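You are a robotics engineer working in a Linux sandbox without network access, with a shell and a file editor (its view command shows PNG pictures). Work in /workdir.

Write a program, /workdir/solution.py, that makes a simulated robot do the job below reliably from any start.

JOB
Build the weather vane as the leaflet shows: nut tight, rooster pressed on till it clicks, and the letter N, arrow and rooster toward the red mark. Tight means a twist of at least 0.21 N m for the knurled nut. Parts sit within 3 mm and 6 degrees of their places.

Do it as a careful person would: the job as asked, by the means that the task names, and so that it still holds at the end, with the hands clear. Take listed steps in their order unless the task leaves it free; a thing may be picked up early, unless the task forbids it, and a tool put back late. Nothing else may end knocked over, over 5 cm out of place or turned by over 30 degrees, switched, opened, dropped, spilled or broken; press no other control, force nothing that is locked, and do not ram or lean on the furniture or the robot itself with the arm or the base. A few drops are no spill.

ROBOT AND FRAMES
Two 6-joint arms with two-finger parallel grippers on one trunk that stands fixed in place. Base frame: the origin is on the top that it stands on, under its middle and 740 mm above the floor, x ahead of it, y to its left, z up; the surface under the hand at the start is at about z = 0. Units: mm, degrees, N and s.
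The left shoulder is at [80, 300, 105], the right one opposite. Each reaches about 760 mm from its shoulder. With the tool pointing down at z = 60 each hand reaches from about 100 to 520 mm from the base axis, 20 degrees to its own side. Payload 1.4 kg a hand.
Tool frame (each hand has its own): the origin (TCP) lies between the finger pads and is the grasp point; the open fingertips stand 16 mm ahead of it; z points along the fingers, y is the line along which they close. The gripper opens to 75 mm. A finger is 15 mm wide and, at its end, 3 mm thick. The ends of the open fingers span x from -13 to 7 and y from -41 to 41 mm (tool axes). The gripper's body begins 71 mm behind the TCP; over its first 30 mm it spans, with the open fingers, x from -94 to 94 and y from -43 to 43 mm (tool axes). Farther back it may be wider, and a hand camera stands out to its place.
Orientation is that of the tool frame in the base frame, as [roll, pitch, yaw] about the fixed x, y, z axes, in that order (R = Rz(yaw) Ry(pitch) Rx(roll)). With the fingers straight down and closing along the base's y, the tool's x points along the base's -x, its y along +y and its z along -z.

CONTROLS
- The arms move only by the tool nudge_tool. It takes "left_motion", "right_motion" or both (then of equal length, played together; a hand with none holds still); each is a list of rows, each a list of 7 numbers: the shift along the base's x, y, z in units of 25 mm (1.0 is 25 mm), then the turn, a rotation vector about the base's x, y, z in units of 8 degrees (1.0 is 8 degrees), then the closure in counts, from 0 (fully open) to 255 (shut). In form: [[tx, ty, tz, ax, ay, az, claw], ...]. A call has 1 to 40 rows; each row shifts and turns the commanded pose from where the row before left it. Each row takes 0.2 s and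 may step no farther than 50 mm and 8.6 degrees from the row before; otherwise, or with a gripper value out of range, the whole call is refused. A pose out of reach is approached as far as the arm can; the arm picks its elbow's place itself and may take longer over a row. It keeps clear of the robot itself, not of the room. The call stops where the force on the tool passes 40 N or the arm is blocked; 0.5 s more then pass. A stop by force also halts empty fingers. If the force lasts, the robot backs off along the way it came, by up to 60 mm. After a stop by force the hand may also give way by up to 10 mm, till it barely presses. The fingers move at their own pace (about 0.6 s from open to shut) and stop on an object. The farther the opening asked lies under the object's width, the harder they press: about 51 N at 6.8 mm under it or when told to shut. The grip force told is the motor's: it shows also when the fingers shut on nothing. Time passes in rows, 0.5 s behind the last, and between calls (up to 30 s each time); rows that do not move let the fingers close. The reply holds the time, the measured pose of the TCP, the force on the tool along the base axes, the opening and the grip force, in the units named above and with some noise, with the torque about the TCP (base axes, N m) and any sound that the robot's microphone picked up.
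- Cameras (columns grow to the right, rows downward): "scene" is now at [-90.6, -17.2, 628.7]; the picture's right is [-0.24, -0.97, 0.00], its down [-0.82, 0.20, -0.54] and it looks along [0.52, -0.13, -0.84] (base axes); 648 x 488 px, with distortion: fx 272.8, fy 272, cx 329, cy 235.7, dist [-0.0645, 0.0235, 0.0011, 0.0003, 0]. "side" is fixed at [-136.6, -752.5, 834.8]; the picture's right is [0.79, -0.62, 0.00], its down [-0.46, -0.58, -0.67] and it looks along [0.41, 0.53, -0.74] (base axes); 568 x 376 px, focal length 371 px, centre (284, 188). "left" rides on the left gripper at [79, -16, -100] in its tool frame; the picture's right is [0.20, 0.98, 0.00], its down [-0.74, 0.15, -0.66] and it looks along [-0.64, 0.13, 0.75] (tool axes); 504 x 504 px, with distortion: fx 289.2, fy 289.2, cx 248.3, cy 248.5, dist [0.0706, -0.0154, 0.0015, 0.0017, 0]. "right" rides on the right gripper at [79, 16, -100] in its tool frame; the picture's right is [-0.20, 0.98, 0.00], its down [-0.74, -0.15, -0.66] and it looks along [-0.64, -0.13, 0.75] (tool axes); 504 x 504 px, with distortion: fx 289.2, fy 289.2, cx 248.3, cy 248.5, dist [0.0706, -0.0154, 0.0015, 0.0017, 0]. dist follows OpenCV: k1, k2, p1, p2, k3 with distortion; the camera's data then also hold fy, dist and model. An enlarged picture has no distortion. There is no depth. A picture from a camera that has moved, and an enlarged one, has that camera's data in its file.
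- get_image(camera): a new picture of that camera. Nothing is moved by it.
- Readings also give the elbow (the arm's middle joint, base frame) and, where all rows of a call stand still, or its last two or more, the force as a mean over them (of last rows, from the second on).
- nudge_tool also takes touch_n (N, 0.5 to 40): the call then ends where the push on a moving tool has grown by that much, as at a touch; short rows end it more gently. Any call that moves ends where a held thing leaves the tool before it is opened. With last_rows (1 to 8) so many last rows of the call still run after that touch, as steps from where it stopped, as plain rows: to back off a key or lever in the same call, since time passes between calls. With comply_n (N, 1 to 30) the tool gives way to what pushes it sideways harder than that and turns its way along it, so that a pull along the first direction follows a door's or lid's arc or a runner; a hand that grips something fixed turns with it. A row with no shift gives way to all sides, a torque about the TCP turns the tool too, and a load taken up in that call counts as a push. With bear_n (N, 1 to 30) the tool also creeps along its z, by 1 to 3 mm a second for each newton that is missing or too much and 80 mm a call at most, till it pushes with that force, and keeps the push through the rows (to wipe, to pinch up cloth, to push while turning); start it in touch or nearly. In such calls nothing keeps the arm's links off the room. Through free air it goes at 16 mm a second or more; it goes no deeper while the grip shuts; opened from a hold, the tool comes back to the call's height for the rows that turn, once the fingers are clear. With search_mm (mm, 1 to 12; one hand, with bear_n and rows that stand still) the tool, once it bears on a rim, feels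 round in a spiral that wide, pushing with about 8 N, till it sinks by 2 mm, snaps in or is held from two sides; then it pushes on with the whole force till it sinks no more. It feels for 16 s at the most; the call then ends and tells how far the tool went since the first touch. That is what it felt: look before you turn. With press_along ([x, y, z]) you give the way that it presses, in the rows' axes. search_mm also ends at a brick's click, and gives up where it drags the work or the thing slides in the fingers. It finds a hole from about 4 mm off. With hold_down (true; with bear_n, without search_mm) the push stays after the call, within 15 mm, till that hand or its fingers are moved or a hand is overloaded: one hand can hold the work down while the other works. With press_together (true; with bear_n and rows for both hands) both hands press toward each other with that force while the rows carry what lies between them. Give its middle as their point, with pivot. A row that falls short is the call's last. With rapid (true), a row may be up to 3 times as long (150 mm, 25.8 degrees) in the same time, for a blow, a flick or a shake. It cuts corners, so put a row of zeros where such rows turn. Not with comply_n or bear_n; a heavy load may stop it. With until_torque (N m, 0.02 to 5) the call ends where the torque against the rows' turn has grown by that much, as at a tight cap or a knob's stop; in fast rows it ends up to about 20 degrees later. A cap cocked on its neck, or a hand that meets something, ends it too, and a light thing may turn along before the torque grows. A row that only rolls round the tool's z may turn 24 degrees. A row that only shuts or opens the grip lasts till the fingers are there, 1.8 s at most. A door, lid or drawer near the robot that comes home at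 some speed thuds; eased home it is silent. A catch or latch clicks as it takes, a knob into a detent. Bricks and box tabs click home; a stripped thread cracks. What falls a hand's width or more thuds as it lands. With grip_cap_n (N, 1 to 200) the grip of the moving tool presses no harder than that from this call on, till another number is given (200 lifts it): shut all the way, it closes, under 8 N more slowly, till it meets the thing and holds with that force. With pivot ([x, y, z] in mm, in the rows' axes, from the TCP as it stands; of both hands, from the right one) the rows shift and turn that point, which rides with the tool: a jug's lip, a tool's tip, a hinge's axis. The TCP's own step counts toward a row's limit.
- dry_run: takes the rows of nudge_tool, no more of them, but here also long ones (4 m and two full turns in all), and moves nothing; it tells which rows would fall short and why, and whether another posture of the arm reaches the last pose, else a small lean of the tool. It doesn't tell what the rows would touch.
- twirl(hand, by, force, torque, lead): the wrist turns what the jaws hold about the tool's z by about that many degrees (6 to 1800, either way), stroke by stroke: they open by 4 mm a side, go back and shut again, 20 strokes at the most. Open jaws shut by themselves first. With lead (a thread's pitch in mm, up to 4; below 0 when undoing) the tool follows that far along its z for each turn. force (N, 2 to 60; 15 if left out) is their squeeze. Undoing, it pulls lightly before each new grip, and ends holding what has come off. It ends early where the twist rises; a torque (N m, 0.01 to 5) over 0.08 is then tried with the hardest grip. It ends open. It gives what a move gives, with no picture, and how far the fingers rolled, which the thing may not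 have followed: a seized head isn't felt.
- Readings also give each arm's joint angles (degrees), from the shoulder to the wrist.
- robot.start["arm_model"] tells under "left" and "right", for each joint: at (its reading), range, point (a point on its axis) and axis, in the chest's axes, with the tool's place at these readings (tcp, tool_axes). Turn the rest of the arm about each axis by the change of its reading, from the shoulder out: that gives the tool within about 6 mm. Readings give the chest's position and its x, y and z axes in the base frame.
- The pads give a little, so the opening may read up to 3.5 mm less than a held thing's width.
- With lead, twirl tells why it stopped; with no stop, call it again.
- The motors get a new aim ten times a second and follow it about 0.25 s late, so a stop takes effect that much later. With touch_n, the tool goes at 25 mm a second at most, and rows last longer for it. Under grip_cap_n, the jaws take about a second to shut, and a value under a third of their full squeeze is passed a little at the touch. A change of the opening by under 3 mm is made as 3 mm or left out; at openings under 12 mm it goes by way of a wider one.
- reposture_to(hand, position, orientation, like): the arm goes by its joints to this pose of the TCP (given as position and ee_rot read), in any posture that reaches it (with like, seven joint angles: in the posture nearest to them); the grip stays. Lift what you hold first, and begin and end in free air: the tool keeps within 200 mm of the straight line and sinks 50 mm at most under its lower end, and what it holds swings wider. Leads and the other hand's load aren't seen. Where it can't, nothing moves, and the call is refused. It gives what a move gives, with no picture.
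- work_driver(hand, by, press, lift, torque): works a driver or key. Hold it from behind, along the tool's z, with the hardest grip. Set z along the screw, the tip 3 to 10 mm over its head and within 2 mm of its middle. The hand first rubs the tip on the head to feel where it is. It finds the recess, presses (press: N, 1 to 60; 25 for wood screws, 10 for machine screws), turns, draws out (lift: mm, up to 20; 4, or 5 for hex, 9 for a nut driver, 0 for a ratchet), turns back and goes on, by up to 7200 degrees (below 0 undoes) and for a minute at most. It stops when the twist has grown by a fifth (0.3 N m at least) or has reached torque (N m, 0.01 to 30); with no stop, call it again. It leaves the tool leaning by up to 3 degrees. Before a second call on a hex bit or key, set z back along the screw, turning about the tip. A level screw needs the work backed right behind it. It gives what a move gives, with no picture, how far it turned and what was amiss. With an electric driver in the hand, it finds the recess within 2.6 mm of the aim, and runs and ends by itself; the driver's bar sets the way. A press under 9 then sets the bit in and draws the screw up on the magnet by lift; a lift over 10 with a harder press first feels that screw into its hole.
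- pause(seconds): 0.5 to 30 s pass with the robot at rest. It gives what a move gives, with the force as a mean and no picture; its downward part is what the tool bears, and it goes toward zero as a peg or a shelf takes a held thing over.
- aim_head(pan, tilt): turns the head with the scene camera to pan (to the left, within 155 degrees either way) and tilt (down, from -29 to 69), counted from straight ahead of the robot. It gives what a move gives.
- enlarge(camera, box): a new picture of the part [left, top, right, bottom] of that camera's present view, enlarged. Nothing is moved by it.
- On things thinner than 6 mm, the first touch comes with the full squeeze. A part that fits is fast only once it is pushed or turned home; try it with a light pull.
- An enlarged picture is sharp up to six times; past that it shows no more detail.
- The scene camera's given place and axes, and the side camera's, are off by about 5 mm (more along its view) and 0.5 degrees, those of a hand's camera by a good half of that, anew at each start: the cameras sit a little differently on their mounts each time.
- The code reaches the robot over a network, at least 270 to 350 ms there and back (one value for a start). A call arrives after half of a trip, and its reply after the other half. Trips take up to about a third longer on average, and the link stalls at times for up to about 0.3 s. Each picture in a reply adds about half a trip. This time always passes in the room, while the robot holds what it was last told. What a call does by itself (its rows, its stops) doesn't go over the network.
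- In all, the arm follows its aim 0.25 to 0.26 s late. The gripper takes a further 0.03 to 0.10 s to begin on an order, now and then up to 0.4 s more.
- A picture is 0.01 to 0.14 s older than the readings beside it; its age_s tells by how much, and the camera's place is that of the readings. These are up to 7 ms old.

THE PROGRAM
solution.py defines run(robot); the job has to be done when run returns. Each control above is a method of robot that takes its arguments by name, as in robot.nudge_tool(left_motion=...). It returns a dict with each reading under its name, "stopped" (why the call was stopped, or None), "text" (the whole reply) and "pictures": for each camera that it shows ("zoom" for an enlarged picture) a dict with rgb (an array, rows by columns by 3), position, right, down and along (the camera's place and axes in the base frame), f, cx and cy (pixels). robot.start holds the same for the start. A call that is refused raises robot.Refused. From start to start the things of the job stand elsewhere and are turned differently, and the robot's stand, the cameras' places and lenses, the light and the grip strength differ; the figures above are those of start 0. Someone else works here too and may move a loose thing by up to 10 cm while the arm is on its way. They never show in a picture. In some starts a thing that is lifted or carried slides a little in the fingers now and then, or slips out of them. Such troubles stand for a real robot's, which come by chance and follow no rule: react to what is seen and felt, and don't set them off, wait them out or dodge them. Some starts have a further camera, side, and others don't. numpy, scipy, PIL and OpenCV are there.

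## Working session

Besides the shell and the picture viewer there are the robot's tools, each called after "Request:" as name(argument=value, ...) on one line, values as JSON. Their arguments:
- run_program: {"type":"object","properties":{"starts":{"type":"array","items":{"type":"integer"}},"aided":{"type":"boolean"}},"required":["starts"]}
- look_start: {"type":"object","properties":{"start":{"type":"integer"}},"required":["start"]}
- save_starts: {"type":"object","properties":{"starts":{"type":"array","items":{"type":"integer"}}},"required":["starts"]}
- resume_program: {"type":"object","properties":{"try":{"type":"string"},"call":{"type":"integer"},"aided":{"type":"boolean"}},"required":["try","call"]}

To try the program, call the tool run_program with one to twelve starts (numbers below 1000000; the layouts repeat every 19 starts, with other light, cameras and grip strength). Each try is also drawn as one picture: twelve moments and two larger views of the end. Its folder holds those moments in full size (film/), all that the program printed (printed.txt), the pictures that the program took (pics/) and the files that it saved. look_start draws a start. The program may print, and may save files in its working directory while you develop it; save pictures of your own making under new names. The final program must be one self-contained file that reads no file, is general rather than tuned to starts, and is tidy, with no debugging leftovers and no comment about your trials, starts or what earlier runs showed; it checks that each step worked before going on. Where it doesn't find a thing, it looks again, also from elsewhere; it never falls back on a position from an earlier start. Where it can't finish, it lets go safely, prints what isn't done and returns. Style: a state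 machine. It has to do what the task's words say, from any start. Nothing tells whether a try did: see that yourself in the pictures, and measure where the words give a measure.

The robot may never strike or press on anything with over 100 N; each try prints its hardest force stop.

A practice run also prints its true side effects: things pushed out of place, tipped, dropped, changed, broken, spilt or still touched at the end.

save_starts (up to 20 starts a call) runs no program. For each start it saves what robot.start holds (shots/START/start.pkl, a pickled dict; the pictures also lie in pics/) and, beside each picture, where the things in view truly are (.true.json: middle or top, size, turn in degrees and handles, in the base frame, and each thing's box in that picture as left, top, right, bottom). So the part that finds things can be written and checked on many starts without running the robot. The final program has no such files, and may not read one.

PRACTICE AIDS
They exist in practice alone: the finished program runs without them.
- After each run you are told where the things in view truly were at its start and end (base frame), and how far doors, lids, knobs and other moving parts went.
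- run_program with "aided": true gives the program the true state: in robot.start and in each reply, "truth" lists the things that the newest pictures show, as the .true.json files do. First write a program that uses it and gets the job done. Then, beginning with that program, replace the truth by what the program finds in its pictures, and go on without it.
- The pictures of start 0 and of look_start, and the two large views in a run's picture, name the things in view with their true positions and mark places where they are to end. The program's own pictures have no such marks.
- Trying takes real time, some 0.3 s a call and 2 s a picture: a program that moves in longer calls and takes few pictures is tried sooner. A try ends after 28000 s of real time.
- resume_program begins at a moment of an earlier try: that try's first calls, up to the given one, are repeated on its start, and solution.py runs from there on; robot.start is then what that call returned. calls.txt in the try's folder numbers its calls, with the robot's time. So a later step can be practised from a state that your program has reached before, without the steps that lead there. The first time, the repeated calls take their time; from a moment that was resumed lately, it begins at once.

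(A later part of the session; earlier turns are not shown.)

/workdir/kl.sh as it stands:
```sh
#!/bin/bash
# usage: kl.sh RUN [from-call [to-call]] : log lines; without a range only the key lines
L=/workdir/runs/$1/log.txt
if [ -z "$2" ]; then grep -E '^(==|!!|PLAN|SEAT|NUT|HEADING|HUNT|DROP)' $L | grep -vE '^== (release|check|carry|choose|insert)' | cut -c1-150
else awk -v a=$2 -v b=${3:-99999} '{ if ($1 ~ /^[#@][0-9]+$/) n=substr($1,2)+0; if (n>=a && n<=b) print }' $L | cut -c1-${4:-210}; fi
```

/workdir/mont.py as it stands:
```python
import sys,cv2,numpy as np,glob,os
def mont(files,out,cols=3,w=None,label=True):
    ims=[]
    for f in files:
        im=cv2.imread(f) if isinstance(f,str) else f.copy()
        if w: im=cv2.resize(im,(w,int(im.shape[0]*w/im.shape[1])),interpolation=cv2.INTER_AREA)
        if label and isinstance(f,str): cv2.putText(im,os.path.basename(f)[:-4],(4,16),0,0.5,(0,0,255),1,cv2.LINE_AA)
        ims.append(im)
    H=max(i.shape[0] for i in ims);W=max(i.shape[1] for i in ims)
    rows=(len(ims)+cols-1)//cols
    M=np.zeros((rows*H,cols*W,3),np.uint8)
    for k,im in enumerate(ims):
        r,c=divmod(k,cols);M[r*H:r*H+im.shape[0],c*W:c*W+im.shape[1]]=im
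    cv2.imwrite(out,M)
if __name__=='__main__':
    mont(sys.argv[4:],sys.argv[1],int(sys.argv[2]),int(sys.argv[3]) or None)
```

Request:
run_program(starts=[101,103,104,105,106,107])

```text
start 101: the program ran to its end; ended at 242 s after 88 calls; force stops 0; side effects: vane mast is still touched; picture: runs/040_start101/film.png
truly, at the start (base frame, mm): vane mast middle [327.0, 29.0, 115.0], turned -73.0 degrees; spacer sleeve middle [181.0, -587.0, 13.0], turned -16.0 degrees; large copper ball middle [127.0, -672.0, 25.0], turned 161.0 degrees; compass cross middle [345.0, -443.0, 12.0], turned 166.0 degrees; north letter middle [209.0, 109.0, 41.0], turned -73.0 degrees; east letter middle [244.0, -6.0, 41.0], turned -73.0 degrees; south letter middle [192.0, 166.0, 41.0], turned -73.0 degrees; west letter middle [226.0, 52.0, 41.0], turned -73.0 degrees; small copper ball middle [274.0, -151.0, 16.0], turned 102.0 degrees; vane arrow middle [584.0, 95.0, 23.0], turned -81.0 degrees; knurled nut middle [262.0, -287.0, 7.0], turned 178.0 degrees; copper rooster middle [287.0, 163.0, 70.0], turned -73.0 degrees; letter holder middle [261.0, 93.0, 22.0], turned -73.0 degrees; arrow stand middle [500.0, 70.0, 16.0], turned -90.0 degrees; weather vane leaflet middle [629.0, -530.0, 133.0], turned -100.0 degrees; porch watering can middle [740.0, 200.0, 151.0], turned -85.0 degrees
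truly, at the end (base frame, mm): vane mast middle [390.0, -199.0, 128.0], turned -91.0 degrees; spacer sleeve middle [181.0, -587.0, 13.0], turned -16.0 degrees; large copper ball middle [127.0, -672.0, 25.0], turned 161.0 degrees; compass cross middle [345.0, -443.0, 12.0], turned 166.0 degrees; north letter middle [209.0, 109.0, 41.0], turned -73.0 degrees; east letter middle [244.0, -6.0, 41.0], turned -73.0 degrees; south letter middle [192.0, 166.0, 41.0], turned -73.0 degrees; west letter middle [227.0, 52.0, 41.0], turned -73.0 degrees; small copper ball middle [274.0, -151.0, 16.0], turned 102.0 degrees; vane arrow middle [584.0, 95.0, 23.0], turned -81.0 degrees; knurled nut middle [262.0, -287.0, 7.0], turned 178.0 degrees; copper rooster middle [287.0, 163.0, 70.0], turned -73.0 degrees; arrow stand middle [500.0, 70.0, 16.0], turned -90.0 degrees; letter holder middle [261.0, 93.0, 22.0], turned -73.0 degrees; porch watering can middle [740.0, 200.0, 151.0], turned -85.0 degrees; weather vane leaflet middle [629.0, -530.0, 133.0], turned -100.0 degrees
shove: no hand can get at the sleeve
shove: no hand can get at the sleeve
shove: no hand can get at the sleeve
shove: no hand can get at the sleeve
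shove: no hand can get at the sleeve
shove: no hand can get at the sleeve
Traceback (most recent call last):
  File "/workdir/dev/harness.py", line 70, in g
    try: nxt=f(self)
             ~^^^^^^
  File "/workdir/src/s70_job.py", line 127, in shove
    self.leg, push = plan_shove(rig, self.thing)
                     ~~~~~~~~~~^^^^^^^^^^^^^^^^^
  File "/workdir/src/s55_grips.py", line 423, in plan_shove
    raise Trouble(f"no hand can get at the {thing.name}")
lib.Trouble: no hand can get at the sleeve

During handling of the above exception, another exception occurred:

Traceback (most recent call last):
  File "/workdir/dev/harness.py", line 129, in devrun
    try: job.run(getattr(job,name))
         ~~~~~~~^^^^^^^^^^^^^^^^^^^
  File "/workdir/src/s70_job.py", line 21, in run
    state = state()
  File "/workdir/dev/harness.py", line 75, in g
    if 'nowhere' in repr(e) or self.tries>12: raise RuntimeError('abort: '+repr(e))
                                              ^^^^^^^^^^^^^^^^^^^^^^^^^^^^^^^^^^^^^
RuntimeError: abort: Trouble('no hand can get at the sleeve')

base -90.7 calls 88 real 335

start 103: the program ran to its end; ended at 1990 s after 978 calls; force stops 0; side effects: none; picture: runs/040_start103/film.png
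truly, at the start (base frame, mm): vane mast middle [366.0, 111.0, 115.0], turned -84.0 degrees; spacer sleeve middle [389.0, -513.0, 13.0], turned -149.0 degrees; large copper ball middle [171.0, -436.0, 25.0], turned 154.0 degrees; compass cross middle [452.0, -281.0, 12.0], turned -39.0 degrees; north letter middle [265.0, 211.0, 41.0], turned -84.0 degrees; east letter middle [278.0, 92.0, 41.0], turned -84.0 degrees; south letter middle [258.0, 270.0, 41.0], turned -84.0 degrees; west letter middle [271.0, 151.0, 41.0], turned -84.0 degrees; small copper ball middle [154.0, -322.0, 16.0], turned 61.0 degrees; vane arrow middle [315.0, 12.0, 23.0], turned -176.0 degrees; knurled nut middle [253.0, -275.0, 7.0], turned -66.0 degrees; copper rooster middle [351.0, 250.0, 70.0], turned -84.0 degrees; letter holder middle [313.0, 186.0, 22.0], turned -84.0 degrees; arrow stand middle [500.0, 170.0, 16.0], turned -90.0 degrees; weather vane leaflet middle [698.0, -452.0, 133.0], turned -90.0 degrees; porch watering can middle [740.0, 300.0, 151.0], turned -85.0 degrees
truly, at the end (base frame, mm): vane mast middle [390.0, -100.0, 128.0], turned -177.0 degrees; spacer sleeve middle [390.0, -100.0, 73.0], turned -82.0 degrees; large copper ball middle [390.0, -100.0, 111.0], turned 174.0 degrees; compass cross middle [390.0, -100.0, 148.0], turned -1.0 degrees; north letter middle [389.0, -185.0, 169.0], turned -90.0 degrees; east letter middle [305.0, -99.0, 169.0], turned -1.0 degrees; south letter middle [391.0, -15.0, 169.0], turned -91.0 degrees; west letter middle [475.0, -101.0, 169.0], turned -1.0 degrees; small copper ball middle [390.0, -100.0, 176.0], turned 2.0 degrees; vane arrow middle [390.0, -107.0, 229.0], turned -91.0 degrees; knurled nut middle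 [390.0, -100.0, 199.0], turned -98.0 degrees; copper rooster middle [390.0, -91.0, 296.0], turned -91.0 degrees; letter holder middle [310.0, 185.0, 22.0], turned -84.0 degrees
pick: the W is not where it was
pick: the W is not where it was
pick: the W is not where it was
pick: the W is not where it was
pick: the arrow is not where it was
base -90.2 calls 978 real 2085

start 104: the program ran to its end; ended at 1360 s after 641 calls; force stops 0; side effects: none; picture: runs/040_start104/film.png
truly, at the start (base frame, mm): vane mast middle [366.0, 63.0, 115.0], turned -77.0 degrees; spacer sleeve middle [275.0, -77.0, 13.0], turned -78.0 degrees; large copper ball middle [307.0, -560.0, 25.0], turned -151.0 degrees; compass cross middle [288.0, -260.0, 12.0], turned 33.0 degrees; north letter middle [253.0, 149.0, 41.0], turned -77.0 degrees; east letter middle [281.0, 32.0, 41.0], turned -77.0 degrees; south letter middle [239.0, 207.0, 41.0], turned -77.0 degrees; west letter middle [267.0, 90.0, 41.0], turned -77.0 degrees; small copper ball middle [461.0, -396.0, 16.0], turned -63.0 degrees; vane arrow middle [491.0, 136.0, 23.0], turned 109.0 degrees; knurled nut middle [261.0, -434.0, 7.0], turned -79.0 degrees; copper rooster middle [334.0, 198.0, 70.0], turned -77.0 degrees; letter holder middle [304.0, 130.0, 22.0], turned -77.0 degrees; weather vane leaflet middle [670.0, -293.0, 133.0], turned -104.0 degrees; arrow stand middle [543.0, 85.0, 16.0], turned -71.0 degrees; porch watering can middle [740.0, 300.0, 151.0], turned -85.0 degrees
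truly, at the end (base frame, mm): vane mast middle [390.0, -100.0, 128.0], turned -89.0 degrees; spacer sleeve middle [390.0, -100.0, 73.0], turned -94.0 degrees; large copper ball middle [391.0, -100.0, 111.0], turned -81.0 degrees; compass cross middle [390.0, -100.0, 148.0], turned 89.0 degrees; north letter middle [389.0, -184.0, 169.0], turned -91.0 degrees; east letter middle [305.0, -98.0, 169.0], turned -1.0 degrees; south letter middle [391.0, -15.0, 169.0], turned -91.0 degrees; west letter middle [475.0, -101.0, 169.0], turned 180.0 degrees; small copper ball middle [390.0, -100.0, 176.0], turned -14.0 degrees; vane arrow middle [390.0, -107.0, 229.0], turned -91.0 degrees; knurled nut middle [390.0, -100.0, 199.0], turned -8.0 degrees; copper rooster middle [391.0, -91.0, 296.0], turned -91.0 degrees; letter holder middle [302.0, 130.0, 22.0], turned -77.0 degrees
carry: the E slipped out of the fingers
base -90.8 calls 641 real 1494

start 105: the program ran to its end; ended at 1196 s after 626 calls; force stops 0; side effects: none; picture: runs/040_start105/film.png
truly, at the start (base frame, mm): vane mast middle [392.0, 77.0, 115.0], turned -86.0 degrees; spacer sleeve middle [239.0, -69.0, 13.0], turned 88.0 degrees; large copper ball middle [498.0, -200.0, 25.0], turned 162.0 degrees; compass cross middle [292.0, -429.0, 12.0], turned -57.0 degrees; north letter middle [294.0, 180.0, 41.0], turned -86.0 degrees; east letter middle [303.0, 60.0, 41.0], turned -86.0 degrees; south letter middle [289.0, 240.0, 41.0], turned -86.0 degrees; west letter middle [299.0, 120.0, 41.0], turned -86.0 degrees; small copper ball middle [540.0, -286.0, 16.0], turned -19.0 degrees; vane arrow middle [517.0, 5.0, 23.0], turned 65.0 degrees; knurled nut middle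 [386.0, -255.0, 7.0], turned 118.0 degrees; copper rooster middle [382.0, 216.0, 70.0], turned -86.0 degrees; letter holder middle [341.0, 154.0, 22.0], turned -86.0 degrees; arrow stand middle [500.0, 170.0, 16.0], turned -90.0 degrees; weather vane leaflet middle [718.0, -416.0, 133.0], turned -88.0 degrees; porch watering can middle [740.0, 300.0, 151.0], turned -85.0 degrees
truly, at the end (base frame, mm): vane mast middle [390.0, -100.0, 128.0], turned -90.0 degrees; spacer sleeve middle [390.0, -100.0, 73.0], turned 51.0 degrees; large copper ball middle [390.0, -100.0, 111.0], turned 135.0 degrees; compass cross middle [390.0, -100.0, 148.0], turned 0.0 degrees; north letter middle [391.0, -185.0, 169.0], turned -90.0 degrees; east letter middle [305.0, -101.0, 169.0], turned 0.0 degrees; south letter middle [390.0, -15.0, 169.0], turned -90.0 degrees; west letter middle [475.0, -100.0, 169.0], turned -180.0 degrees; small copper ball middle [390.0, -100.0, 176.0], turned 9.0 degrees; vane arrow middle [391.0, -107.0, 229.0], turned -88.0 degrees; knurled nut middle [390.0, -100.0, 199.0], turned 73.0 degrees; copper rooster middle [390.0, -91.0, 296.0], turned -89.0 degrees; letter holder middle [341.0, 154.0, 22.0], turned -86.0 degrees
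base -89.5 calls 626 real 1360

start 106: the program ran to its end; ended at 1671 s after 707 calls; force stops 0; side effects: none; picture: runs/040_start106/film.png
truly, at the start (base frame, mm): vane mast middle [297.0, 73.0, 115.0], turned -105.0 degrees; spacer sleeve middle [271.0, -612.0, 13.0], turned -115.0 degrees; large copper ball middle [171.0, -98.0, 25.0], turned 140.0 degrees; compass cross middle [426.0, -312.0, 12.0], turned -7.0 degrees; north letter middle [239.0, 203.0, 41.0], turned -105.0 degrees; east letter middle [208.0, 87.0, 41.0], turned -105.0 degrees; south letter middle [255.0, 261.0, 41.0], turned -105.0 degrees; west letter middle [223.0, 145.0, 41.0], turned -105.0 degrees; small copper ball middle [86.0, -610.0, 16.0], turned 69.0 degrees; vane arrow middle [518.0, -20.0, 23.0], turned -72.0 degrees; knurled nut middle [141.0, -405.0, 7.0], turned 32.0 degrees; copper rooster middle [334.0, 207.0, 70.0], turned -105.0 degrees; letter holder middle [275.0, 162.0, 22.0], turned -105.0 degrees; weather vane leaflet middle [663.0, -424.0, 133.0], turned -89.0 degrees; arrow stand middle [465.0, 25.0, 16.0], turned -68.0 degrees; porch watering can middle [690.0, 250.0, 151.0], turned -85.0 degrees
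truly, at the end (base frame, mm): vane mast middle [340.0, -150.0, 128.0], turned -180.0 degrees; spacer sleeve middle [341.0, -149.0, 74.0], turned -18.0 degrees; large copper ball middle [340.0, -149.0, 111.0], turned 161.0 degrees; compass cross middle [340.0, -150.0, 148.0], turned 1.0 degrees; north letter middle [342.0, -235.0, 169.0], turned -89.0 degrees; east letter middle [255.0, -151.0, 169.0], turned 1.0 degrees; south letter middle [339.0, -65.0, 170.0], turned -89.0 degrees; west letter middle [425.0, -148.0, 169.0], turned -179.0 degrees; small copper ball middle [340.0, -150.0, 176.0], turned -178.0 degrees; vane arrow middle [518.0, -20.0, 23.0], turned -72.0 degrees; knurled nut middle [161.0, -403.0, 7.0], turned 24.0 degrees; copper rooster middle [334.0, 208.0, 70.0], turned -105.0 degrees; letter holder middle [275.0, 163.0, 22.0], turned -105.0 degrees; porch watering can middle [690.0, 250.0, 151.0], turned -85.0 degrees
pick: the sleeve has moved
carry: the nut slipped out of the fingers
Traceback (most recent call last):
  File "/workdir/dev/harness.py", line 70, in g
    try: nxt=f(self)
             ~^^^^^^
  File "/workdir/src/s70_job.py", line 92, in find
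    hunt(rig, self.part, self.spot, cameras)
    ~~~~^^^^^^^^^^^^^^^^^^^^^^^^^^^^^^^^^^^^
  File "/workdir/src/s59_hunt.py", line 159, in hunt
    raise Trouble(f"the {part.name} is nowhere to be seen")
lib.Trouble: the nut is nowhere to be seen

During handling of the above exception, another exception occurred:

Traceback (most recent call last):
  File "/workdir/dev/harness.py", line 129, in devrun
    try: job.run(getattr(job,name))
         ~~~~~~~^^^^^^^^^^^^^^^^^^^
  File "/workdir/src/s70_job.py", line 21, in run
    state = state()
  File "/workdir/dev/harness.py", line 75, in g
    if 'nowhere' in repr(e) or self.tries>12: raise RuntimeError('abort: '+repr(e))
                                              ^^^^^^^^^^^^^^^^^^^^^^^^^^^^^^^^^^^^^
RuntimeError: abort: Trouble('the nut is nowhere to be seen')

base -90.2 calls 707 real 1567

start 107: the program ran to its end; ended at 1327 s after 672 calls; force stops 0; side effects: none; picture: runs/040_start107/film.png
truly, at the start (base frame, mm): vane mast middle [376.0, 272.0, 115.0], turned -71.0 degrees; spacer sleeve middle [167.0, 19.0, 13.0], turned -162.0 degrees; large copper ball middle [257.0, -216.0, 25.0], turned -55.0 degrees; compass cross middle [469.0, -113.0, 12.0], turned -16.0 degrees; north letter middle [255.0, 346.0, 41.0], turned -71.0 degrees; east letter middle [294.0, 233.0, 41.0], turned -71.0 degrees; south letter middle [235.0, 403.0, 41.0], turned -71.0 degrees; west letter middle [275.0, 289.0, 41.0], turned -71.0 degrees; small copper ball middle [228.0, -450.0, 16.0], turned 43.0 degrees; vane arrow middle [273.0, 109.0, 24.0], turned -171.0 degrees; knurled nut middle [376.0, -351.0, 7.0], turned 106.0 degrees; copper rooster middle [331.0, 403.0, 70.0], turned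 -71.0 degrees; letter holder middle [307.0, 333.0, 22.0], turned -71.0 degrees; arrow stand middle [500.0, 320.0, 16.0], turned -90.0 degrees; weather vane leaflet middle [698.0, -220.0, 133.0], turned -90.0 degrees; porch watering can middle [740.0, 450.0, 151.0], turned -85.0 degrees
truly, at the end (base frame, mm): vane mast middle [390.0, 50.0, 128.0], turned -89.0 degrees; spacer sleeve middle [390.0, 50.0, 73.0], turned 169.0 degrees; large copper ball middle [390.0, 50.0, 111.0], turned -102.0 degrees; compass cross middle [390.0, 50.0, 148.0], turned 0.0 degrees; north letter middle [390.0, -35.0, 169.0], turned -90.0 degrees; east letter middle [305.0, 50.0, 169.0], turned 0.0 degrees; south letter middle [390.0, 135.0, 169.0], turned -90.0 degrees; west letter middle [475.0, 50.0, 169.0], turned 0.0 degrees; small copper ball middle [390.0, 50.0, 176.0], turned 176.0 degrees; vane arrow middle [390.0, 44.0, 229.0], turned -89.0 degrees; knurled nut middle [390.0, 50.0, 199.0], turned 127.0 degrees; copper rooster middle [390.0, 60.0, 296.0], turned -89.0 degrees; letter holder middle [308.0, 333.0, 22.0], turned -71.0 degrees; arrow stand middle [500.0, 320.0, 16.0], turned -90.0 degrees
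pick: the large ball is not where it was
pick: the arrow is not where it was
base -88.6 calls 672 real 1540
```

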